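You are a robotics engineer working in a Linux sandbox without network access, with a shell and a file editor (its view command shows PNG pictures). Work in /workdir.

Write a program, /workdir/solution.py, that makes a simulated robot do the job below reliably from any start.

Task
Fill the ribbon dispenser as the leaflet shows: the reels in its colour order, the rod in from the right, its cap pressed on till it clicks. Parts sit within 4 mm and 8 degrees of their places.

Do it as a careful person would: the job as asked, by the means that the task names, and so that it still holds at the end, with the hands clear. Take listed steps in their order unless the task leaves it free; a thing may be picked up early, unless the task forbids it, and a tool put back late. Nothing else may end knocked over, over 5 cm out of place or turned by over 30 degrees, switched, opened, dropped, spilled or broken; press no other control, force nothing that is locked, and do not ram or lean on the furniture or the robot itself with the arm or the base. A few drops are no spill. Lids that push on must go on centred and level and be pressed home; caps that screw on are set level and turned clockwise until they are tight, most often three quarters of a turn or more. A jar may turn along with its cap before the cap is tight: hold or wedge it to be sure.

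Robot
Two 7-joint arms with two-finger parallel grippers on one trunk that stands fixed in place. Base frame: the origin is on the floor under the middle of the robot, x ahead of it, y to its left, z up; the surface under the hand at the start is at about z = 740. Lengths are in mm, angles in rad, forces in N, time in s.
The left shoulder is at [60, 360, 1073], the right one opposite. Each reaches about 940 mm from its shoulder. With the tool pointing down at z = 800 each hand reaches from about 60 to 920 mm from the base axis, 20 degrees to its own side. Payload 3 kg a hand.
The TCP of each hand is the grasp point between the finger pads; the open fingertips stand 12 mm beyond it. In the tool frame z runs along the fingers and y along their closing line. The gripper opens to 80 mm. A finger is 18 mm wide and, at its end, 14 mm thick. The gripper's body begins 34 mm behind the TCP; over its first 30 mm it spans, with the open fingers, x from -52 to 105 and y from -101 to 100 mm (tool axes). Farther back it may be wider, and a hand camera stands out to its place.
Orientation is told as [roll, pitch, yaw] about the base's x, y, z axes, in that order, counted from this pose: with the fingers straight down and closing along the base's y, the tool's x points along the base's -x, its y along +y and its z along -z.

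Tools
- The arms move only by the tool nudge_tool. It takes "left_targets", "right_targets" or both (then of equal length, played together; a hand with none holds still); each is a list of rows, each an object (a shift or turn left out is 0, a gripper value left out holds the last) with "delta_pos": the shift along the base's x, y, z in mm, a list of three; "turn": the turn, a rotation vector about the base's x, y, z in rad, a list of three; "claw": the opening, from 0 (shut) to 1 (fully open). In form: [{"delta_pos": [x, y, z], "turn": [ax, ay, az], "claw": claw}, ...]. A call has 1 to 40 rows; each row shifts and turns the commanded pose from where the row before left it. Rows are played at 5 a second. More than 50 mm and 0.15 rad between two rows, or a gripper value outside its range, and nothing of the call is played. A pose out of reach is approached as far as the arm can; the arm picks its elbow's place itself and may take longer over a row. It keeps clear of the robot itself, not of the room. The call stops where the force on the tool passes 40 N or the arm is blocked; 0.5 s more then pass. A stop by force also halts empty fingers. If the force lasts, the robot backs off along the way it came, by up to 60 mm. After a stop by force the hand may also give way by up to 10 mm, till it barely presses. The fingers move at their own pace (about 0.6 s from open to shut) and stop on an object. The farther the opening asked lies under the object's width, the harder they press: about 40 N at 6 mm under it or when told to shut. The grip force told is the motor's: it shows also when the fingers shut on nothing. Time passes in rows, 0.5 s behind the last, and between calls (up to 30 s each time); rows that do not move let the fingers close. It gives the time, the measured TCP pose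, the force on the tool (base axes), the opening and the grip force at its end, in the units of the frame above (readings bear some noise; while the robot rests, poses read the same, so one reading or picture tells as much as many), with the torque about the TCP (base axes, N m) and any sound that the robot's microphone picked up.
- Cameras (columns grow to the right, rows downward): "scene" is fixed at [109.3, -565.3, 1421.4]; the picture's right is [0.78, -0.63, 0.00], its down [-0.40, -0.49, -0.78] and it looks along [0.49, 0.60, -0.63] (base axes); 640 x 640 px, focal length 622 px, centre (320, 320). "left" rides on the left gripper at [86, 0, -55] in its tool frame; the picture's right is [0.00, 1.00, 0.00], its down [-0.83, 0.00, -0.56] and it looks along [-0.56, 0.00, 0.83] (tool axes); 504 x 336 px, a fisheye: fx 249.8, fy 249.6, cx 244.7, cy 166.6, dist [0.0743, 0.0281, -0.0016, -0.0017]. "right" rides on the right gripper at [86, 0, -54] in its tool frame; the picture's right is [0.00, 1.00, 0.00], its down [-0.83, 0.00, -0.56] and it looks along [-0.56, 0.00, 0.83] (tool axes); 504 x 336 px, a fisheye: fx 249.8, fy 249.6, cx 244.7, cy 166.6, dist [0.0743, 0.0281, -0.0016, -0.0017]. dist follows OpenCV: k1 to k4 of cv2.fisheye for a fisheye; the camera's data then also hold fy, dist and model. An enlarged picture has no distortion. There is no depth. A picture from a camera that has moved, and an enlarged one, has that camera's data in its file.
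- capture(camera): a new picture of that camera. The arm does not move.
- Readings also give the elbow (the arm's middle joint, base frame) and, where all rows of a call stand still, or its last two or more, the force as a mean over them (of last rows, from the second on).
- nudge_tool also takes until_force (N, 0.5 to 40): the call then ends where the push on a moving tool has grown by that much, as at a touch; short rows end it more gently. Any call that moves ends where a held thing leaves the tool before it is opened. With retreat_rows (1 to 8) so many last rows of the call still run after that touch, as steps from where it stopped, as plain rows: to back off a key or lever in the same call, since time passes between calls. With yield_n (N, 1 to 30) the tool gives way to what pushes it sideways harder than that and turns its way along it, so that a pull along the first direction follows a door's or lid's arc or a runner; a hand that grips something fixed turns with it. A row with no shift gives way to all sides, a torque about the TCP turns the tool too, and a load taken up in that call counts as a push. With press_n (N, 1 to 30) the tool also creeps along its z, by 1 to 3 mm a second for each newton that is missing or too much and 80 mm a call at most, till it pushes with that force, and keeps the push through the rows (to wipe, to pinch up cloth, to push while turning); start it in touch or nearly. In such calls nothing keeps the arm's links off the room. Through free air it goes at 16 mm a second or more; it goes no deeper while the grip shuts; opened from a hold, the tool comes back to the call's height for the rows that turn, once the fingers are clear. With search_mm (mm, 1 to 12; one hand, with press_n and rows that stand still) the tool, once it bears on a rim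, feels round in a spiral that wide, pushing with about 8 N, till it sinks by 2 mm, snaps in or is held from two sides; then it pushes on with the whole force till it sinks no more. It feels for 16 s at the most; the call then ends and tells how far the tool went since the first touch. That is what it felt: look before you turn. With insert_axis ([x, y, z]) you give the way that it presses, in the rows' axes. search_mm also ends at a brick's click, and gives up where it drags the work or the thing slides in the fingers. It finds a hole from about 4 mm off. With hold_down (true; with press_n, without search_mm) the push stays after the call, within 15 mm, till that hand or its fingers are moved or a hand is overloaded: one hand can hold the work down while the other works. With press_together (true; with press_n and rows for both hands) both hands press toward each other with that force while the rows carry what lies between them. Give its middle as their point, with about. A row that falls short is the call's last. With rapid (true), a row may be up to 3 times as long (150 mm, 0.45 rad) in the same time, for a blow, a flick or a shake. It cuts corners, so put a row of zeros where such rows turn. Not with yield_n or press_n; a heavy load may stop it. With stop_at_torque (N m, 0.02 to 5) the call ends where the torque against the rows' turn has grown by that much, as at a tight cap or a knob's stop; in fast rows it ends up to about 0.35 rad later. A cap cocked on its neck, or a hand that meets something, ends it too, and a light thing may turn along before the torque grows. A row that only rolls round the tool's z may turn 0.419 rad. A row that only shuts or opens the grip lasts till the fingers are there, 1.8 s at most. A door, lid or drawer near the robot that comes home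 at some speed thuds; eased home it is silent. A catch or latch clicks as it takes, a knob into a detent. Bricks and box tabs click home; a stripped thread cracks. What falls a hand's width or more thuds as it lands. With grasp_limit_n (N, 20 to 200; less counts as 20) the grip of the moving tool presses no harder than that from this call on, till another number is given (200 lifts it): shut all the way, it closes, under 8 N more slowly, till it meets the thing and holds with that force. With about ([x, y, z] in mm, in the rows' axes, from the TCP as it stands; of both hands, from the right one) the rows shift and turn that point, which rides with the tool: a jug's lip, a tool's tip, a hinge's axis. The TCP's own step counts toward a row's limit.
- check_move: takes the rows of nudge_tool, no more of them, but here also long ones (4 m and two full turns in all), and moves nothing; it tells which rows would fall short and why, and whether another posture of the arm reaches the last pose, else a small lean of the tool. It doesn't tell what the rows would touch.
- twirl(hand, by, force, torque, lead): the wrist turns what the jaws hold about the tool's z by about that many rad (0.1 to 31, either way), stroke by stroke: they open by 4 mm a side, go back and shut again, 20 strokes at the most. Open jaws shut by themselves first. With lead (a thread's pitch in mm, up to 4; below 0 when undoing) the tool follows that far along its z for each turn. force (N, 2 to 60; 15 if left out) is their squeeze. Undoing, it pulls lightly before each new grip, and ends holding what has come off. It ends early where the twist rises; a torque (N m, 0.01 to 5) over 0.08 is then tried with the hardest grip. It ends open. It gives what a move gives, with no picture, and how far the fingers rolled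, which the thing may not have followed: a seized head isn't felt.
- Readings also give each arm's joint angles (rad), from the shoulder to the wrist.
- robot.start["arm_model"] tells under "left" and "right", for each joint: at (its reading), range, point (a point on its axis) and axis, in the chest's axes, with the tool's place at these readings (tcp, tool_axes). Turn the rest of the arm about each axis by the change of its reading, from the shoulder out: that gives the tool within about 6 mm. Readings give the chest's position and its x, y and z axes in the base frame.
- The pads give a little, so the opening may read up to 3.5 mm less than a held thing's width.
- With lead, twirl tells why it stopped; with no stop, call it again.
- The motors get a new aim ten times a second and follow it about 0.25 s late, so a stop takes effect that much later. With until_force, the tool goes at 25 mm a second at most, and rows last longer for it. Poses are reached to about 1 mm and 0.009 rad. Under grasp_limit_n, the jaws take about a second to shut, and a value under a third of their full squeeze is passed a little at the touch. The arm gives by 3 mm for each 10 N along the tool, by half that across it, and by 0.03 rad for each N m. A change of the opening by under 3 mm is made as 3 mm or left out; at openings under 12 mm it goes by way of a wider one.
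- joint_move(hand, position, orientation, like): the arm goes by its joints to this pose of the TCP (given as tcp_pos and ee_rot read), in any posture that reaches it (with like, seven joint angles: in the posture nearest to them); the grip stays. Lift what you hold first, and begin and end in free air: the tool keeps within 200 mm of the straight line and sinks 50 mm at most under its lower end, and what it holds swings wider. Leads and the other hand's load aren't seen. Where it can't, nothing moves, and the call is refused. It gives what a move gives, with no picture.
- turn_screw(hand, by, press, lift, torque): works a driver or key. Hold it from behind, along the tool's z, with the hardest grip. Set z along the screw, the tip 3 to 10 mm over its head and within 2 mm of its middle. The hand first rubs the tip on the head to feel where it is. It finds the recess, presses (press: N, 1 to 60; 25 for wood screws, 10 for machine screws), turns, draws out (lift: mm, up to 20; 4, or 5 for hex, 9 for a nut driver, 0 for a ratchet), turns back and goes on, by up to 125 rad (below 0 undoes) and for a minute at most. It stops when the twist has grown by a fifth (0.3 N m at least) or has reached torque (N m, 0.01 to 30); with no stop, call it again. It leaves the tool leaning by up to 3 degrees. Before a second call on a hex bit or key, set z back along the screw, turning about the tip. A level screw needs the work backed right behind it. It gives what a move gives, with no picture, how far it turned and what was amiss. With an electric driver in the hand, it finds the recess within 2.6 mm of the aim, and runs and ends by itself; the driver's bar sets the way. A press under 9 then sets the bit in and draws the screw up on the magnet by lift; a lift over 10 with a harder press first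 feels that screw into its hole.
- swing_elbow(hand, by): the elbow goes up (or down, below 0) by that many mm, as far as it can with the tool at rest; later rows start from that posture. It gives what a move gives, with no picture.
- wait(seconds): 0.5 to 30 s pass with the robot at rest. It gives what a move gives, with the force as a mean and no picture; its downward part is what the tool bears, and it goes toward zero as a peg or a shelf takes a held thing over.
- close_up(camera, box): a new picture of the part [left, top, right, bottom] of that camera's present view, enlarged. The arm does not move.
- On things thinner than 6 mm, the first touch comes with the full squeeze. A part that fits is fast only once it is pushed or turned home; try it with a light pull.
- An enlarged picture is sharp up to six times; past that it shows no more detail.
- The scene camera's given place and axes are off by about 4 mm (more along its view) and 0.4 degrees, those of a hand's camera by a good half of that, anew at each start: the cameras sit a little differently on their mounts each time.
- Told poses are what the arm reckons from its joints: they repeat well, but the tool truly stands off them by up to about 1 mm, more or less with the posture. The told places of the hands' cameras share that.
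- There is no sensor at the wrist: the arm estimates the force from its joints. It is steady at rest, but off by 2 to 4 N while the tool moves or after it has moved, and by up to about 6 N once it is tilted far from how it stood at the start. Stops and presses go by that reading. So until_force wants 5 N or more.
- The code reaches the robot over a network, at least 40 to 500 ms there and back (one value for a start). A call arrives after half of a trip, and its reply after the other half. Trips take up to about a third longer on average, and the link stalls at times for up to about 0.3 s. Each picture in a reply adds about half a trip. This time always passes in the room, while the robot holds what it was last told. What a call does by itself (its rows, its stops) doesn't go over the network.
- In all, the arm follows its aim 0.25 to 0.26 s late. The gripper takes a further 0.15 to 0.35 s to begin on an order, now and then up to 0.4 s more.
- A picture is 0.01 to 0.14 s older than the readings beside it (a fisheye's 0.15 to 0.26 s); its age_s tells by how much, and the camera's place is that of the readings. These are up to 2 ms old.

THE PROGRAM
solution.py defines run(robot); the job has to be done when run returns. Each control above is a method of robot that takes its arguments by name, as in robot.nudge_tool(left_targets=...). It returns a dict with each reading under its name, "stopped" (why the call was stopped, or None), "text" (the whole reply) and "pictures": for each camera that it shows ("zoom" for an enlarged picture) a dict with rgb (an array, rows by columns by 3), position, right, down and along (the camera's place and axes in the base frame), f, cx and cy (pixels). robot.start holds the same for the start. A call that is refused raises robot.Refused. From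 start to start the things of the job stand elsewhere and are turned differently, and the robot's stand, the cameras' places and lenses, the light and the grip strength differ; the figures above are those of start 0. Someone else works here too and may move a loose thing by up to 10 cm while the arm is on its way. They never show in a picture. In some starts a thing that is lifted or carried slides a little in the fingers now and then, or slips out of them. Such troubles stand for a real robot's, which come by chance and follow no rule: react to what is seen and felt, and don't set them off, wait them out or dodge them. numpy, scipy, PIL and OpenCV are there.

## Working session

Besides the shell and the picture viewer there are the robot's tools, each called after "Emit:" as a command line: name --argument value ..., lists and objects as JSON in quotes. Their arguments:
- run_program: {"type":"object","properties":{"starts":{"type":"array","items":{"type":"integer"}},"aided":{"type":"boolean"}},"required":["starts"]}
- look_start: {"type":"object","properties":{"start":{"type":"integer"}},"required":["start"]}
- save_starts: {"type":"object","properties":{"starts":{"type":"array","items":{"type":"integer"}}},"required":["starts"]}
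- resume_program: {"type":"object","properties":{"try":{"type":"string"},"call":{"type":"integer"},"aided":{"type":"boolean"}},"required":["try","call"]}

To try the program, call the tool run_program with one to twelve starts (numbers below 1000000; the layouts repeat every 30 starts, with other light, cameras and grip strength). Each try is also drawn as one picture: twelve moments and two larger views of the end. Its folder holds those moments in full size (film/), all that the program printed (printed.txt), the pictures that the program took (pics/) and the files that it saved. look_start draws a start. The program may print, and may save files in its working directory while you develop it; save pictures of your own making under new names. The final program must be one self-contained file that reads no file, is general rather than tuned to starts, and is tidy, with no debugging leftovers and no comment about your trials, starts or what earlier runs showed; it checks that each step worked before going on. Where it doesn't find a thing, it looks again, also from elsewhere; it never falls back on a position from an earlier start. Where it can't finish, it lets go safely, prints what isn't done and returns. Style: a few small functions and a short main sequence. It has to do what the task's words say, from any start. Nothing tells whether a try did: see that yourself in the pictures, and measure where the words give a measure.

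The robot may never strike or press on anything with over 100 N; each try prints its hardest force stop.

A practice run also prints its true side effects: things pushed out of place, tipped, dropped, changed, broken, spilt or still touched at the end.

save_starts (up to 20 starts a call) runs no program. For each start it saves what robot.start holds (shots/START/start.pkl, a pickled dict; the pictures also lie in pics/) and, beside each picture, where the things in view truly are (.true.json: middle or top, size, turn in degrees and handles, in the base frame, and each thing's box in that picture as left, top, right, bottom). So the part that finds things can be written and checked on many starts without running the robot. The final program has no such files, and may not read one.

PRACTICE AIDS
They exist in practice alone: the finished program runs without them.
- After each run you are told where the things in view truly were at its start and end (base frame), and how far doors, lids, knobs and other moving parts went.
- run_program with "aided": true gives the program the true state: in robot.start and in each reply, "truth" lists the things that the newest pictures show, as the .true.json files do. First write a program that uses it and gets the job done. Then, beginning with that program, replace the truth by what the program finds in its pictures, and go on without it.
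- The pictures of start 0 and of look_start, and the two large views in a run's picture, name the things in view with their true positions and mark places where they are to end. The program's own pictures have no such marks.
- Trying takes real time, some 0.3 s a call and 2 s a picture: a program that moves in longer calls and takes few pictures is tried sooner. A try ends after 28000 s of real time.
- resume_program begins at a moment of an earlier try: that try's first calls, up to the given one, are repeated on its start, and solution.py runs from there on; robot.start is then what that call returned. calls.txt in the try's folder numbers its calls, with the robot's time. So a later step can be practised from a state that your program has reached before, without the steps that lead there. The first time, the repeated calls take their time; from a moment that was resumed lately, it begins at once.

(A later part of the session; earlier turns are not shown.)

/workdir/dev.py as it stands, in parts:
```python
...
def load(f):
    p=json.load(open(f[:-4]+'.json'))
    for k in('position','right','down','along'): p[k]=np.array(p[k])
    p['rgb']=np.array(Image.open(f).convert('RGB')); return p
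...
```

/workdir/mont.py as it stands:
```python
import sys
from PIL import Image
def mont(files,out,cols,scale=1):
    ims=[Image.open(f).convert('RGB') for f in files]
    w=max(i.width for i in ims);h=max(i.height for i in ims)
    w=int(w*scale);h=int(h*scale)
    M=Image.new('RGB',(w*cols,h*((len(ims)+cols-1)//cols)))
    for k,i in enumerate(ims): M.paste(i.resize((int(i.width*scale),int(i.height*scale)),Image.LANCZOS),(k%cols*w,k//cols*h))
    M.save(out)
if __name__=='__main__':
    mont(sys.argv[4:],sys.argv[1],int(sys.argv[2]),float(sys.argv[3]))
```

```bash
cd /workdir; for r in 006 007 008 009 010; do echo "## $r"; sed -n '/^def truth/,$p' runs/${r}_start0/solution.py | head -90; done; cat lay2.py | head -30
```

```text
## 006
def truth(r,name): return [t for t in r['truth'] if t['name']==name]
def run(robot):
    b=Bot(robot)
    print(b.last['text'])
    r=b.go('right',V(550,-250,950),DOWN)
    print(r['text'],[k for k in r])
    r=robot.check_move(right_targets=b.rows('right',V(550,-250,950),DOWN,5))
    print(r)
    r=robot.swing_elbow(hand='right',by=300); b.last=r
    print(r['text'])
    r=b.go('right',V(550,-250,950),DOWN)
    print(r['text'])
## 007
def truth(r,name): return [t for t in r['truth'] if t['name']==name]
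def run(robot):
    b=Bot(robot)
    B=V(660,-25,775)
    b.go('left',V(500,330,1000))
    for R in (rot(),rot(y=20),rot(z=90),rot(y=-15),rot(z=-90),rot(y=-35,z=-90)):
        b.aim('right',B,R@DOWN,190)
        b.zoom('right',B,90)
    b.go('right',V(550,-250,950),DOWN)
    for P,R,h in ((V(535,-223,764),rot(),100),(V(535,-223,764),rot(z=90),100),(V(615,-134,757),rot(),35),(V(615,-134,757),rot(y=-30),35),(V(713,-182,758),rot(),45),(V(713,-182,758),rot(y=-30),45)):
        b.aim('right',P,R@DOWN,190)
        b.zoom('right',P,h)
    b.go('right',V(550,-250,950),DOWN)
    for P,R,h in ((V(535,192,771),rot(),90),(V(535,255,771),rot(y=-30,z=-90),50)):
        b.aim('left',P,R@DOWN,190)
        b.zoom('left',P,h)
    b.go('left',V(550,100,950),rot(z=-90)@DOWN,claw=20)
    b.go('right',V(550,-100,950),rot(y=-65,z=90)@DOWN)
    r=robot.capture(camera='right')
    b.zoom('right',V(550,100,990),120)
    b.go('left',V(550,100,950),rot(z=0)@DOWN,claw=20)
    b.zoom('right',V(550,100,990),120)
    b.zoom('right',V(550,100,965),50)
    print(b.last['text'],b.last.keys())
## 008
def truth(r,name): return [t for t in r['truth'] if t['name']==name]
def tr(b,name):
    r=b.r.capture(camera='scene')
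    print(name,[(t['centre'],t['yaw'],t['tilt']) for t in truth(r,name)])
def run(robot):
    b=Bot(robot); h='right'
    b.go('left',V(500,330,1000))
    b.go(h,V(560,0,900),DOWN,claw=40)
    for R,p in ((rot(),V(560,0,780)),(rot(y=-30,z=90),V(540,10,790)),(rot(y=-38,z=90),V(540,10,800))):
        b.go(h,p+V(0,0,40),R@DOWN,say=False); b.go(h,p,say=False)
        b.go(h,p-V(0,0,40),speed=2,until_force=6)
        b.go(h,p+V(0,0,60),say=False)
    b.go(h,V(540,0,900),DOWN)
    for R,p in ((rot(y=50,z=-90),V(490,-30,800)),(rot(y=60,z=-90),V(490,-30,800)),(rot(y=70,z=-90),V(490,-30,810))):
        b.go(h,p+V(0,0,40),R@DOWN,say=False); b.go(h,p,say=False)
        b.go(h,p-V(0,0,40),speed=2,until_force=6)
        b.go(h,p+V(0,0,60),say=False)
    b.go(h,V(540,0,900),DOWN,claw=0)
    b.go(h,V(660,-130,850));b.go(h,V(660,-130,790))
    b.go(h,V(660,-108,790),speed=2,until_force=10)
    b.go(h,V(660,-130,790));b.go(h,V(600,-200,900),claw=80)
    tr(b,'ribbon dispenser')
    # stand the blue reel up
    P=V(714,-183,748); R=rot(y=-27,z=40)@DOWN
    b.go(h,P+V(0,0,80),R); b.go(h,P+V(0,0,17),R,speed=10); b.go(h,None,None,claw=0,rest=5)
    robot.capture(camera=h)
    b.go(h,P+V(0,0,90))
    R2=rot(y=60,z=-90)@DOWN
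    b.go(h,V(560,-20,860),R2)
    robot.capture(camera=h); tr(b,'ribbon reel')
    b.go(h,V(540,-20,800),R2); b.go(h,V(540,-20,770),R2,speed=1.5,until_force=6)
    robot.capture(camera=h); tr(b,'ribbon reel')
    b.go(h,None,None,claw=62,rest=5)
    robot.capture(camera=h); tr(b,'ribbon reel')
    b.go(h,None,None,claw=80,rest=3)
    b.go(h,V(540,-40,860),speed=15)
    for i in range(3):
        robot.wait(seconds=3); tr(b,'ribbon reel')
    robot.capture(camera=h)
## 009
def truth(r,name): return [t for t in r['truth'] if t['name']==name]
def tr(b,*names):
    r=b.r.capture(camera='scene')
    for name in names: print(name,[(t['centre'],t['yaw'],t['tilt']) for t in truth(r,name)])
PARK={'left':V(450,400,950),'right':V(450,-400,950)}
def run(robot):
    b=Bot(robot); B=V(660,-25,748)
    b.go('right',PARK['right'],DOWN); h='left'
    for k in range(4):
        P=V(535,129+42*k,795-4); Q=B+V(0,41.2-27.5*k,53-4)
        b.go(h,P+V(0,0,40),DOWN,claw=20,say=False); b.fine(h,P,DOWN); b.go(h,claw=0,rest=4)
        b.go(h,P+V(0,0,70),say=False); b.fine(h,Q+V(0,0,52),DOWN)
        if k in(0,3): b.zoom(h,b.pose(h)[0]+V(-15,0,-15),40); robot.capture(camera=h)
        b.go(h,Q-V(0,0,3),speed=2.5,until_force=8)
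        b.go(h,claw=14,rest=3,say=False); b.go(h,Q+V(0,0,60),say=False)
    tr(b,'divider','ribbon dispenser')
    reels=[('right',V(741,-283,748),0,V(650,-260,748)),('left',V(745,142,748),0,V(640,100,748)),('left',V(635,235,748),-30,V(640,130,748)),('right',V(713,-182,748),30,V(650,-230,748)),('left',V(742,267,748),0,V(640,130,748))]
    for k,(h,P,yaw,S) in enumerate(reels):
        o='left' if h=='right' else 'right'; sg=1 if h=='left' else -1
        if np.linalg.norm(b.pose(o)[0]-PARK[o])>5: b.go(o,PARK[o],DOWN,say=False)
        R=rot(y=-28,z=yaw)@DOWN; P=P+rot(z=yaw)@V(-1,0,16.5)
        b.go(h,P+V(0,0,90),R,claw=76,say=False); b.go(h,P,R,speed=15,say=False); b.go(h,claw=0,rest=4)
        b.go(h,P+V(0,0,70),say=False)
        R=rot(y=60,z=90*sg)@DOWN
        b.go(h,S+V(0,0,90),R,say=False); b.fine(h,S+V(0,0,40),R)
        if k in(0,1): b.zoom(h,b.pose(h)[0],40)
        b.go(h,S+V(0,0,25),R,speed=1.5,until_force=6)
        b.go(h,claw=62,rest=3,say=False); b.go(h,claw=76,rest=1,say=False); b.go(h,S+V(0,20*sg,100),say=False)
        b.go(h,S+V(0,0,130),DOWN,claw=36,say=False)
        r=robot.capture(camera=h); t=min(truth(r,'ribbon reel'),key=lambda t:np.linalg.norm(t['centre']-S)); print(t)
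        P=V(*t['centre'])+V(0,0,28)
        b.fine(h,P,DOWN); b.go(h,claw=0,rest=4); b.go(h,P+V(0,0,75),say=False)
        Q=B+V(0,55-27.5*k,62)
        b.fine(h,Q+V(0,0,60),DOWN)
        if k in(0,3): b.zoom(h,b.pose(h)[0]+V(0,0,-25),45)
        b.go(h,Q+V(0,0,14),speed=3,until_force=8)
        b.go(h,claw=28,rest=3); b.go(h,Q+V(0,0,80),say=False)
    tr(b,'ribbon reel','ribbon dispenser')
    b.go('left',PARK['left'],DOWN,say=False)
## 010
def truth(r,name): return [t for t in r['truth'] if t['name']==name]
def tr(b,*names):
    r=b.r.capture(camera='scene')
    for name in names: print(name,[(t['centre'],t['yaw'],t['tilt']) for t in truth(r,name)])
PARK={'left':V(450,400,950),'right':V(450,-400,950)}
def run(robot):
    b=Bot(robot); B=V(660,-25.7,748); h='right'
    R=rot(y=45,z=-90)@DOWN
    H=V(535.5,-223-81.5,764); off=V(0,-3,1)
    b.go(h,H+V(0,0,100),R,claw=40,say=False); b.fine(h,H+off,R); b.zoom(h,H+V(0,50,0),90); b.go(h,claw=0,rest=4)
    b.go(h,H+V(0,0,60),speed=15,say=False); robot.capture(camera=h)
    Q=B+V(0,-84,34)+off
    b.go(h,Q+V(0,-175,40),say=False); b.fine(h,Q+V(0,-170,0),R); b.zoom(h,Q+V(0,-120,0),90)
    b.go('left',B+V(-90,-60,100),rot(y=-15)@DOWN); b.zoom('left',B+V(0,-85,34),70); tr(b,'wooden rod')
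    for d in(-130,-90,-50,-10,3):
        b.go(h,Q+V(0,d,0),speed=3,until_force=10)
    tr(b,'wooden rod','ribbon dispenser')
    b.go(h,claw=40,rest=3);b.go(h,Q+V(0,-40,60)); b.go(h,PARK[h],DOWN,say=False)
    h='left'; P=V(615,-134,748); R=rot(y=-29,z=-20)@DOWN
    b.go(h,P+V(0,0,120),R,claw=40,say=False); b.fine(h,P+V(-1,0,16.5),R); b.zoom(h,P+V(0,0,10),30); b.go(h,claw=0,rest=4)
    b.go(h,P+V(0,0,100),say=False)
    R=rot(y=61,z=90)@DOWN
    C=B+V(0,75+12+16.5,34)
    b.go(h,C+V(0,30,100),R); b.fine(h,C+V(0,8,0),R); b.zoom(h,C+V(0,-15,0),35); robot.capture(camera=h); tr(b,'end cap','wooden rod')
    R=rot(y=45,z=-90)@DOWN
    b.go('right',Q+V(0,-40,60),R,say=False); b.fine('right',Q,R); b.go('right',claw=0,rest=4)
    b.go(h,C+V(0,-14,0),speed=1,until_force=12);b.say('right'); tr(b,'end cap','wooden rod','ribbon dispenser')
    for i in range(6):
        b.last=robot.nudge_tool(left_targets=[{'delta_pos':[0,-.5,0]}]*3+[{'delta_pos':[0,0,0]}]*2,right_targets=[{'delta_pos':[0,.5,0]}]*3+[{'delta_pos':[0,0,0]}]*2)
        b.say('left');b.say('right'); tr(b,'end cap','wooden rod')
        if b.last['stopped'] or 'click' in b.last['text']: break
    print(b.last['text'],b.last.keys())
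    b.zoom(h,C+V(0,-15,0),35)
    b.go('left',claw=40,rest=3);b.go('right',claw=40,rest=3)
    b.go('left',C+V(0,40,80));b.go('right',Q+V(0,-40,80));b.zoom(h,C+V(0,-15,0),35)
    tr(b,'end cap','wooden rod','ribbon dispenser')
import json,pickle,numpy as np
for s in range(30):
    T={}
    for c in ['scene','left','right']:
        for t in json.load(open(f'shots/{s}/pics/000_{c}.true.json'))['things']: T[(t['name'],tuple(t['centre']))]=t
    B=np.array([k[1] for k in T if k[0]=='ribbon dispenser'][0])-[0,0,27]
    f=lambda n:' '.join('(%d,%d,%d)'%tuple(np.array(t['centre'])-B) for k,t in T.items() if k[0]==n)
    print(s,B,'leaf',f('ribbon dispenser leaflet'),[t['yaw'] for k,t in T.items() if k[0].endswith('leaflet')],'cap',f('end cap'),'reels',f('ribbon reel'))
```

```bash
cd /workdir; ls runs/010_start0/pics runs/009_start0/pics | tr '\n' ' '; python lay2.py; python mont.py v/m.png 3 1 runs/009_start0/pics/*zoom.png; python mont.py v/m2.png 3 1 runs/010_start0/pics/*zoom.png
```

```text
runs/009_start0/pics: 000_left.json 000_left.png 000_right.json 000_right.png 000_scene.json 000_scene.png 012_zoom.json 012_zoom.png 013_left.json 013_left.png 064_zoom.json 064_zoom.png 065_left.json 065_left.png 070_scene.json 070_scene.png 083_zoom.json 083_zoom.png 091_right.json 091_right.png 104_zoom.json 104_zoom.png 118_zoom.json 118_zoom.png 125_left.json 125_left.png 158_left.json 158_left.png 187_right.json 187_right.png 199_zoom.json 199_zoom.png 220_left.json 220_left.png 236_scene.json 236_scene.png  runs/010_start0/pics: 245_zoom.json 245_zoom.png 248_right.json 248_right.png 255_zoom.json 255_zoom.png 257_zoom.json 257_zoom.png 258_scene.json 258_scene.png 264_scene.json 264_scene.png 273_zoom.json 273_zoom.png 279_zoom.json 279_zoom.png 280_left.json 280_left.png 281_scene.json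 281_scene.png 286_scene.json 286_scene.png 288_scene.json 288_scene.png 290_scene.json 290_scene.png 292_scene.json 292_scene.png 294_scene.json 294_scene.png 296_scene.json 296_scene.png 298_scene.json 298_scene.png 299_zoom.json 299_zoom.png 304_zoom.json 304_zoom.png 305_scene.json 305_scene.png 0 [660. -25. 748.] leaf (275,45,125) [-89.0] cap (-45,-109,9) reels (81,-258,10) (85,167,10) (-25,260,10) (53,-157,10) (82,292,10)
1 [610.  75. 748.] leaf (280,-46,125) [-95.0] cap (-144,21,9) reels (36,-258,10) (71,191,10) (-61,345,10) (32,-159,10) (72,283,10)
2 [660.  25. 748.] leaf  [] cap (-62,115,9) reels (75,-270,10) (67,256,10) (-6,348,10) (39,-185,10) (87,344,10)
3 [710. -25. 748.] leaf  [] cap (-158,77,9) reels (75,-270,10) (44,180,10) (-9,357,9) (46,-162,10) (105,303,10)
4 [560.  25. 748.] leaf (250,-64,125) [-85.0] cap (-171,-48,9) reels (75,-270,10) (65,170,10) (-25,260,10) (45,-127,10) (65,270,10)
5 [510.  75. 748.] leaf (275,-43,125) [-89.0] cap (-133,-68,9) reels (75,-270,10) (102,68,10) (-32,149,10) (101,-194,10) (65,270,10)
6 [ 560. -125.  748.] leaf (247,-70,125) [-86.0] cap (-167,21,9) reels (75,-270,10) (59,135,10) (-23,173,10) (58,-188,10) (105,324,10)
7 [ 660. -125.  748.] leaf  [] cap (-110,61,9) reels (75,-270,10) (32,159,10) (-53,358,8) (49,-138,10) (63,340,10)
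8 [ 560. -125.  748.] leaf (265,-47,125) [-96.0] cap (-77,119,9) reels (94,-244,10) (83,182,10) (-32,280,10) (75,-170,10) (74,312,10)
9 [610. -75. 748.] leaf (281,25,125) [-101.0] cap (-109,58,9) reels (220,-265,2) (93,143,10) (-40,327,10) (49,-124,10) (122,328,8)
10 [560.  75. 748.] leaf  [] cap (-186,93,9) reels (35,-257,10) (59,149,10) (-74,330,10) (87,-62,10) (47,347,10)
11 [560.  75. 748.] leaf (279,-11,125) [-88.0] cap (-123,-52,9) reels (52,-252,10) (28,158,10) (-6,293,10) (67,-163,10) (82,292,10)
12 [610. -25. 748.] leaf (276,46,125) [-87.0] cap (-201,106,5) reels (75,-270,10) (59,130,10) (39,361,8) (75,-170,10) (65,270,10)
13 [660.  25. 748.] leaf  [] cap (-181,35,9) reels (75,-270,10) (96,166,10) (-25,260,10) (80,-190,10) (79,329,10)
14 [510.  75. 748.] leaf (266,-60,125) [-97.0] cap (-146,12,9) reels (75,-270,10) (70,153,10) (-40,348,10) (47,-128,10) (94,344,10)
15 [560. -75. 748.] leaf (275,62,125) [-88.0] cap (-137,52,9) reels (182,-229,2) (65,170,10) (-16,268,10) (37,-157,10) (72,323,10)
16 [710. -75. 748.] leaf  [] cap (-107,-46,9) reels (75,-270,10) (92,147,10) (-7,278,10) (28,-152,10) (117,282,8)
17 [610. -25. 748.] leaf (253,-30,125) [-86.0] cap (-135,93,9) reels (35,-266,10) (32,166,10) (-25,260,10) (44,-128,10) (109,297,10)
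18 [510. -25. 748.] leaf (236,12,125) [-92.0] cap (-113,117,9) reels (62,-252,10) (69,153,10) (-25,260,10) (27,-131,10) (90,347,10)
19 [660.  25. 748.] leaf  [] cap (-112,69,9) reels (75,-270,10) (51,207,10) (-65,354,9) (37,-148,10) (46,342,10)
20 [660. -75. 748.] leaf  [] cap (-161,-21,9) reels (75,-270,10) (92,168,10) (-45,279,10) (71,-147,10) (116,286,9)
21 [610. -75. 748.] leaf (256,14,125) [-94.0] cap (-162,39,9) reels (131,-267,7) (78,144,10) (-14,359,8) (29,-187,10) (65,270,10)
22 [710.  25. 748.] leaf  [] cap (-188,13,9) reels (43,-268,10) (41,164,10) (-80,346,10) (60,-178,10) (65,270,10)
23 [560. -25. 748.] leaf (270,-32,125) [-94.0] cap (-152,-5,9) reels (75,-270,10) (90,144,10) (-25,304,10) (48,-143,10) (98,329,10)
24 [610. -75. 748.] leaf (253,-81,125) [-91.0] cap (-155,111,9) reels (47,-265,10) (76,146,10) (-21,302,10) (54,-141,10) (103,316,10)
25 [710.  25. 748.] leaf  [] cap (-167,42,9) reels (105,-265,10) (65,170,10) (-10,304,10) (100,-87,10) (112,355,8)
26 [710.  75. 748.] leaf  [] cap (-117,94,9) reels (149,-253,2) (92,125,10) (-43,332,10) (70,-132,10) (56,333,10)
27 [560.  75. 748.] leaf (258,126,125) [-97.0] cap (-70,-107,9) reels (125,-263,7) (70,132,10) (-25,260,10) (53,-165,10) (62,289,10)
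28 [ 510. -125.  748.] leaf (262,7,125) [-81.0] cap (-125,90,9) reels (36,-269,10) (46,148,10) (-18,325,10) (75,-170,10) (106,293,10)
29 [710.  25. 748.] leaf  [] cap (-164,-17,9) reels (105,-260,10) (44,179,10) (-25,260,10) (95,-111,10) (25,361,8)
```

View /workdir/v/m.png

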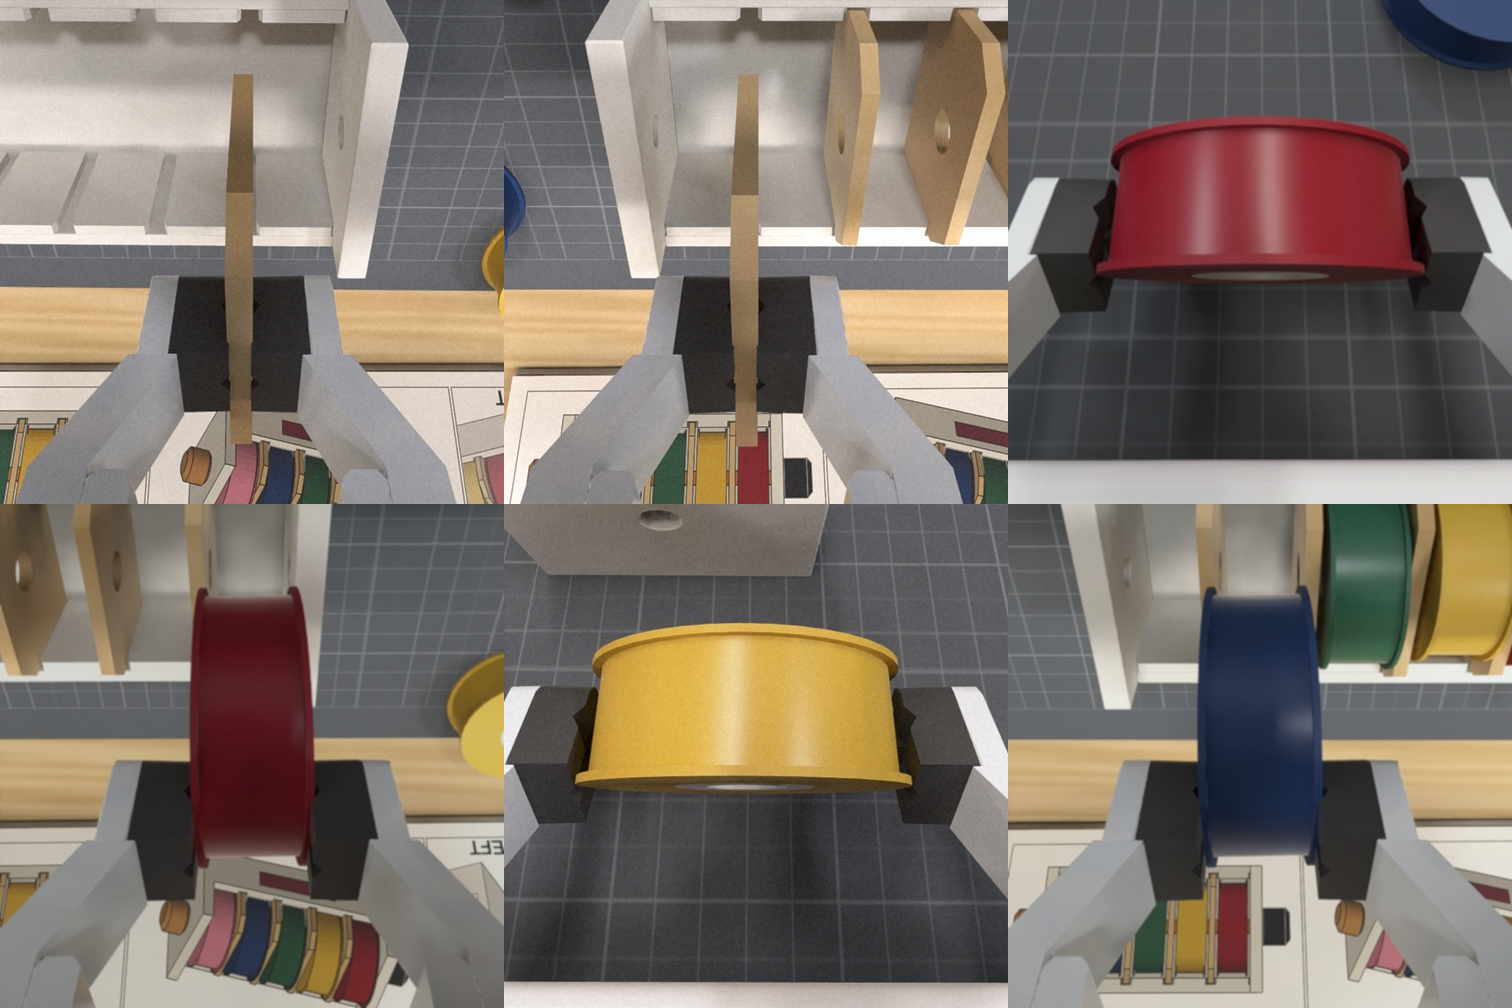

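View /workdir/v/m2.png

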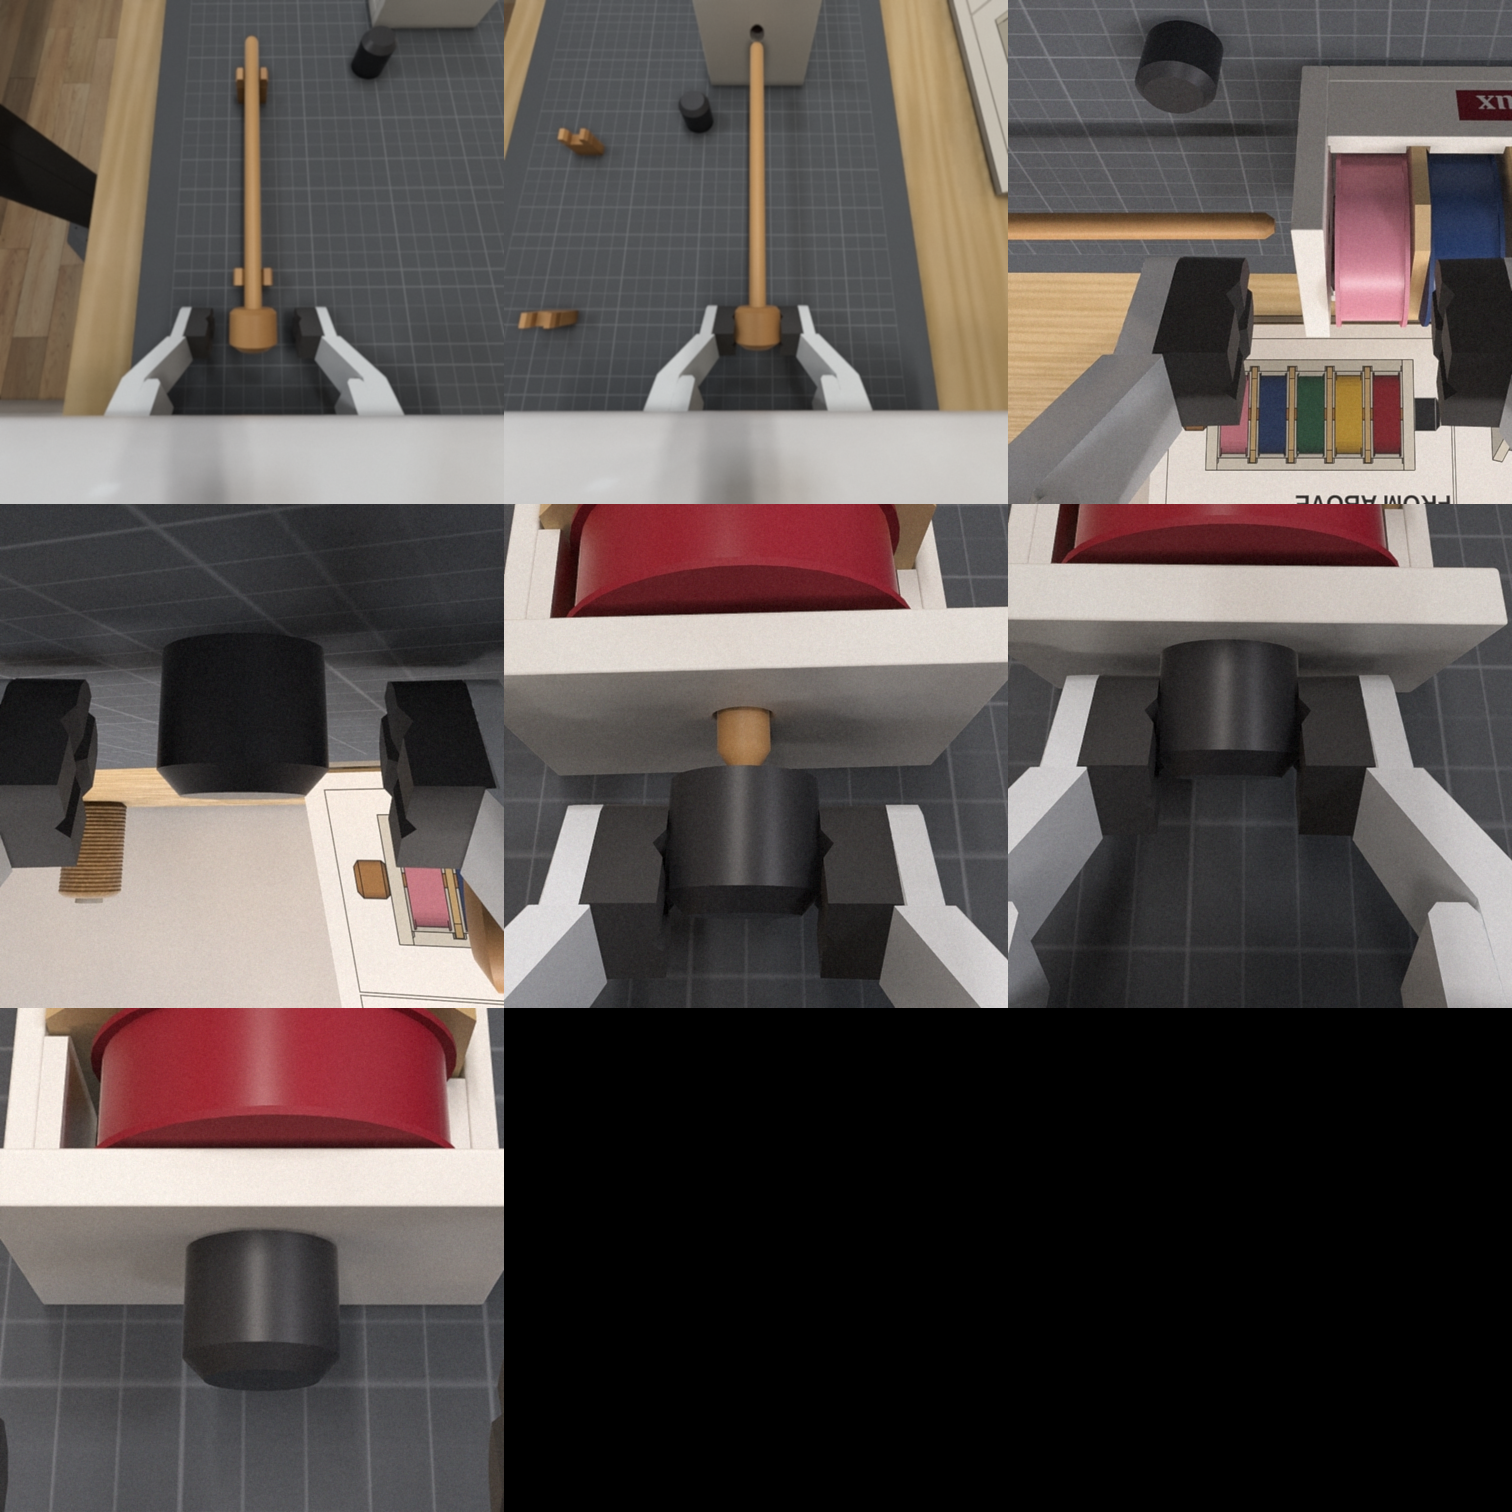

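```bash
cd /workdir; cut -c1-260 runs/010_start0/printed.txt | tail -52 | head -45; python - <<'E'
import pickle
l=pickle.load(open('runs/011_start1/log.pkl','rb'))
print(l['front_left']['truth'][:3]); print({k:v for k,v in l['front_left']['pic'].items() if k!='rgb'}); print({k:v for k,v in l['box0_left']['pic'].items() if k not in('rgb','truth')})
E
```

```text
wooden rod [([661.0, -27.0, 782.0], 2.0, 90)]
left t 468.1 aim None at [661.6, 68.3, 782.4] [0.004, 1.063, 1.578] F [1.4, 12.9, 4.3] gap 21.2 40.7 q [-0.101, 0.895, 0.429, 1.751, 1.21, 0.775, 0.714] ['stops so far: 1, the hardest at 40 N']
right t 468.1 aim None at [662.0, -117.8, 783.4] [-0.004, 0.782, -1.572] F [-4.8, -12.3, 0.2] gap 20.5 40.1 q [0.457, 0.768, -0.239, 1.801, 1.367, 0.929, 0.794] ['stops so far: 1, the hardest at 40 N']
end cap [([662.0, 60.0, 781.0], -180.0, 90)]
wooden rod [([662.0, -27.0, 782.0], 1.0, 90)]
left t 469.9 aim None at [662.1, 68.0, 782.5] [0.004, 1.061, 1.576] F [1.2, 16.1, 4.5] gap 21.2 40.0 q [-0.099, 0.895, 0.428, 1.749, 1.21, 0.775, 0.716] ['stops so far: 1, the hardest at 40 N']
right t 469.9 aim None at [662.0, -118.0, 783.2] [-0.003, 0.778, -1.574] F [-4.8, -15.5, 0.3] gap 20.5 39.6 q [0.48, 0.771, -0.265, 1.803, 1.381, 0.937, 0.792] ['stops so far: 1, the hardest at 40 N']
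end cap [([662.0, 60.0, 781.0], -180.0, 90)]
wooden rod [([662.0, -28.0, 781.0], 0.0, 90)]
left t 471.6 aim None at [662.1, 68.2, 782.5] [0.002, 1.061, 1.577] F [1.2, 17.6, 4.6] gap 21.2 39.8 q [-0.099, 0.895, 0.428, 1.751, 1.21, 0.773, 0.716] ['stops so far: 1, the hardest at 40 N']
right t 471.6 aim None at [662.1, -117.6, 783.1] [-0.003, 0.777, -1.574] F [-5.3, -17.8, 0.3] gap 20.5 40.2 q [0.48, 0.771, -0.264, 1.801, 1.379, 0.937, 0.794] ['stops so far: 1, the hardest at 40 N']
end cap [([662.0, 60.0, 781.0], -180.0, 90)]
wooden rod [([662.0, -27.0, 781.0], 0.0, 90)]
left t 473.4 aim None at [662.5, 67.9, 782.5] [0.002, 1.059, 1.577] F [1.1, 18.7, 5.0] gap 21.2 40.0 q [-0.098, 0.895, 0.428, 1.749, 1.21, 0.773, 0.717] ['stops so far: 1, the hardest at 40 N']
right t 473.4 aim None at [662.0, -117.5, 782.8] [-0.003, 0.777, -1.576] F [-4.8, -17.8, 0.5] gap 20.5 39.9 q [0.482, 0.771, -0.264, 1.801, 1.381, 0.935, 0.794] ['stops so far: 1, the hardest at 40 N']
end cap [([662.0, 60.0, 781.0], -180.0, 90)]
wooden rod [([662.0, -28.0, 781.0], 0.0, 90)]
left t 475.1 aim None at [662.4, 67.6, 782.6] [0.002, 1.059, 1.581] F [1.9, 21.9, 4.7] gap 21.2 39.8 q [-0.098, 0.895, 0.429, 1.749, 1.213, 0.77, 0.717] ['stops so far: 1, the hardest at 40 N']
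right t 475.1 aim None at [662.6, -117.0, 783.1] [-0.002, 0.775, -1.579] F [-4.7, -20.2, 0.8] gap 20.8 40.0 q [0.482, 0.771, -0.264, 1.801, 1.382, 0.932, 0.798] ['stops so far: 1, the hardest at 40 N']
end cap [([663.0, 60.0, 781.0], -180.0, 90)]
wooden rod [([663.0, -28.0, 781.0], 1.0, 90)]
t: 475.1
left_tcp_pos: [662.4, 67.6, 782.6]
left_ee_rot: [0.002, 1.059, 1.581]
left_contact_force: [1.9, 21.9, 4.7]
left_mean force: [1.59, 21.14, 4.81]
left_moment: [0.5, 0.16, -0.25]
left_finger_gap: 21.2
left_grasp_force: 39.8
left_joint angles: [-0.098, 0.895, 0.429, 1.749, 1.213, 0.77, 0.717]
left_elbow: [354.9, 354.9, 1212.2]
right_tcp_pos: [662.6, -117.0, 783.1]
right_ee_rot: [-0.002, 0.775, -1.579]
right_contact_force: [-4.7, -20.2, 0.8]
right_mean force: [-4.89, -20.2, 0.86]
right_moment: [-0.51, -0.14, -0.41]
right_finger_gap: 20.8
right_grasp_force: 40.0
right_joint angles: [0.482, 0.771, -0.264, 1.801, 1.382, 0.932, 0.798]
right_elbow: [316.0, -250.0, 1244.0]
left joints allow a turn about the tool's z of: [5.411, -1.396]
right joints allow a turn about the tool's z of: [1.222, -5.76]
chest position: [0.3, 0.1, 1073.1]
chest axes: [[1.0, 0.0, 0.0], [0.0, 1.0, 0.0], [0.0, 0.0, 1.0]]
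stops so far: 1, the hardest at 40 N dict_keys(['stopped', 'text', 't', 'left_tcp_pos', 'left_ee_rot', 'left_contact_force', 'left_mean force', 'left_moment', 'left_finger_gap', 'left_grasp_force', 'left_joint angles', 'left_elbow', 'right_tcp_pos', 'right_ee_
[{'name': 'divider', 'centre': [485.0, 355.0, 771.0], 'size': [4.0, 64.0, 47.0], 'yaw': -90.0, 'tilt': 0, 'foot_top_z': [748.0, 795.0]}, {'name': 'divider', 'centre': [485.0, 313.0, 771.0], 'size': [4.0, 64.0, 47.0], 'yaw': -90.0, 'tilt': 0, 'foot_top_z': [748.0, 795.0]}, {'name': 'divider', 'centre': [485.0, 271.0, 771.0], 'size': [4.0, 64.0, 47.0], 'yaw': -90.0, 'tilt': 0, 'foot_top_z': [748.0, 795.0]}]
{'position': array([ 394. ,  256.5, 1007.6]), 'right': array([ 7.0e-04,  1.0e+00, -6.7e-03]), 'down': array([0.8228, 0.0032, 0.5683]), 'along': array([ 0.5683, -0.0059, -0.8228]), 'f': 249.8, 'cx': 244.7, 'cy': 166.6, 'fy': 249.6, 'dist': array([ 0.0743,  0.0281, -0.0016, -0.0017]), 'model': 'fisheye', 'age_s': 0.216}
{'position': array([549.6,  75.8, 943.3]), 'right': array([-0.0034,  1.    ,  0.0041]), 'down': array([8.281e-01, 5.000e-04, 5.605e-01]), 'along': array([ 0.5605,  0.0053, -0.8281]), 'f': 377.8, 'cx': 255.5, 'cy': 343.2, 'age_s': 0.23}
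```

```bash
cd /workdir; cut -c1-330 runs/010_start0/printed.txt | head -42 | sed 's/ q \[[^]]*\]//' ; grep -n -i "snap" runs/010_start0/printed.txt | cut -c1-100; grep -o "heard[^']*" runs/010_start0/printed.txt
```

```text
right t 391.6 aim [ 535.5 -307.5  765. ] at [535.7, -307.5, 765.1] [-0.002, 0.785, -1.574] F [-4.1, 2.6, 1.2] gap 40.5 0.1 []
right t 393.7 aim None at [535.8, -307.5, 765.1] [-0.002, 0.786, -1.566] F [-4.3, 2.7, 1.1] gap 20.8 40.0 []
right t 402.4 aim [ 660.  -282.7  783. ] at [660.5, -282.9, 782.9] [0.005, 0.784, -1.562] F [-2.9, 2.1, 0.8] gap 20.8 39.8 []
left t 406.8 aim [570.  -85.7 848. ] at [570.4, -86.3, 848.4] [-0.002, -0.257, 0.004] F [0.1, 1.4, 0.6] gap 28.5 0.1 []
wooden rod [([660.0, -198.0, 782.0], 171.0, 90)]
right t 410.9 aim [ 660.  -242.7  783. ] at [660.7, -242.0, 783.2] [0.005, 0.784, -1.562] F [-1.8, 2.0, 1.6] gap 20.8 39.4 []
right t 414.7 aim [ 660.  -202.7  783. ] at [659.4, -203.1, 783.2] [0.005, 0.784, -1.562] F [-2.9, 1.6, -0.2] gap 20.8 40.2 []
right t 418.5 aim [ 660.  -162.7  783. ] at [659.1, -162.3, 783.4] [0.005, 0.784, -1.562] F [-3.3, 2.4, -0.9] gap 20.8 39.8 []
right t 422.3 aim [ 660.  -122.7  783. ] at [660.6, -123.5, 782.7] [0.005, 0.784, -1.562] F [-1.6, 0.4, 1.3] gap 20.8 40.0 []
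right t 424.3 aim [ 660.  -109.7  783. ] at [660.6, -110.2, 783.1] [0.002, 0.791, -1.557] F [-1.3, 1.6, -1.4] gap 20.8 40.0 []
wooden rod [([659.0, -26.0, 782.0], 178.0, 90)]
ribbon dispenser [([659.0, -20.0, 775.0], -89.0, 0)]
right t 426.1 aim None at [660.1, -110.1, 783.0] [-0.002, 0.787, -1.557] F [-1.5, 1.5, -2.1] gap 39.8 0.1 []
right t 427.0 aim [ 660.  -152.7  843. ] at [659.9, -117.2, 791.7] [-0.004, 0.794, -1.555] F [-3.0, 2.2, 0.9] gap 39.8 0.2 ['stops so far: 1, the hardest at 40 N', 'stopped in row 2 (right hand): the force on the tool passed its limit ']
left t 438.8 aim [ 614.  -134.   764.5] at [614.4, -133.9, 765.1] [0.002, -0.508, -0.342] F [0.9, 0.9, 7.1] gap 40.5 0.2 ['stops so far: 1, the hardest at 40 N']
left t 441.4 aim None at [614.3, -133.9, 765.0] [0.001, -0.508, -0.347] F [-0.3, 0.2, 6.9] gap 21.2 39.5 ['stops so far: 1, the hardest at 40 N']
left t 448.8 aim [660.  107.8 882. ] at [660.5, 108.1, 881.1] [0.005, 1.063, 1.574] F [1.5, -2.2, 3.9] gap 21.2 40.0 ['stops so far: 1, the hardest at 40 N']
left t 450.4 aim [660.   85.8 782. ] at [660.0, 86.0, 782.1] [0.003, 1.067, 1.574] F [2.0, -1.0, 2.9] gap 21.2 39.9 ['stops so far: 1, the hardest at 40 N']
end cap [([660.0, 78.0, 781.0], -180.0, 90)]
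wooden rod [([663.0, -22.0, 781.0], -74.0, 90)]
right t 457.0 aim [ 660.  -112.7  783. ] at [660.1, -112.8, 783.2] [-0.007, 0.789, -1.58] F [-3.9, 2.0, 0.2] gap 39.8 0.0 ['stops so far: 1, the hardest at 40 N']
right t 459.0 aim None at [660.2, -112.8, 783.2] [-0.007, 0.789, -1.571] F [-3.7, 1.3, 0.7] gap 20.5 39.7 ['stops so far: 1, the hardest at 40 N']
left t 464.6 aim [660.   63.8 782. ] at [660.8, 69.1, 782.5] [0.003, 1.063, 1.578] F [2.5, 9.9, 3.5] gap 21.2 39.6 ['stops so far: 1, the hardest at 40 N']
right t 464.6 aim None at [660.8, -118.2, 783.2] [-0.005, 0.784, -1.578] F [-4.5, -8.3, 0.8] gap 20.5 40.4 ['stops so far: 1, the hardest at 40 N']
end cap [([661.0, 61.0, 781.0], -180.0, 90)]
wooden rod [([661.0, -27.0, 782.0], 2.0, 90)]
ribbon dispenser [([661.0, -23.0, 775.0], -90.0, 0)]
left t 466.3 aim None at [661.2, 68.3, 782.4] [0.004, 1.063, 1.576] F [1.9, 11.8, 3.6] gap 21.2 39.8 ['heard: snap', 'stops so far: 1, the hardest at 40 N']
right t 466.3 aim None at [661.6, -117.9, 783.5] [-0.005, 0.782, -1.574] F [-4.8, -10.0, 0.4] gap 20.5 40.3 ['heard: snap', 'stops so far: 1, the hardest at 40 N']
end cap [([661.0, 60.0, 781.0], -180.0, 90)]
wooden rod [([661.0, -27.0, 782.0], 2.0, 90)]
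left t 468.1 aim None at [661.6, 68.3, 782.4] [0.004, 1.063, 1.578] F [1.4, 12.9, 4.3] gap 21.2 40.7 ['stops so far: 1, the hardest at 40 N']
right t 468.1 aim None at [662.0, -117.8, 783.4] [-0.004, 0.782, -1.572] F [-4.8, -12.3, 0.2] gap 20.5 40.1 ['stops so far: 1, the hardest at 40 N']
end cap [([662.0, 60.0, 781.0], -180.0, 90)]
wooden rod [([662.0, -27.0, 782.0], 1.0, 90)]
left t 469.9 aim None at [662.1, 68.0, 782.5] [0.004, 1.061, 1.576] F [1.2, 16.1, 4.5] gap 21.2 40.0 ['stops so far: 1, the hardest at 40 N']
right t 469.9 aim None at [662.0, -118.0, 783.2] [-0.003, 0.778, -1.574] F [-4.8, -15.5, 0.3] gap 20.5 39.6 ['stops so far: 1, the hardest at 40 N']
end cap [([662.0, 60.0, 781.0], -180.0, 90)]
wooden rod [([662.0, -28.0, 781.0], 0.0, 90)]
left t 471.6 aim None at [662.1, 68.2, 782.5] [0.002, 1.061, 1.577] F [1.2, 17.6, 4.6] gap 21.2 39.8 ['stops so far: 1, the hardest at 40 N']
right t 471.6 aim None at [662.1, -117.6, 783.1] [-0.003, 0.777, -1.574] F [-5.3, -17.8, 0.3] gap 20.5 40.2 ['stops so far: 1, the hardest at 40 N']
end cap [([662.0, 60.0, 781.0], -180.0, 90)]
28:left t 466.3 aim None at [661.2, 68.3, 782.4] [0.004, 1.063, 1.576] F [1.9, 11.8, 3.6] gap 21.2 3
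29:right t 466.3 aim None at [661.6, -117.9, 783.5] [-0.005, 0.782, -1.574] F [-4.8, -10.0, 0.4] gap
heard: snap
heard: snap
```

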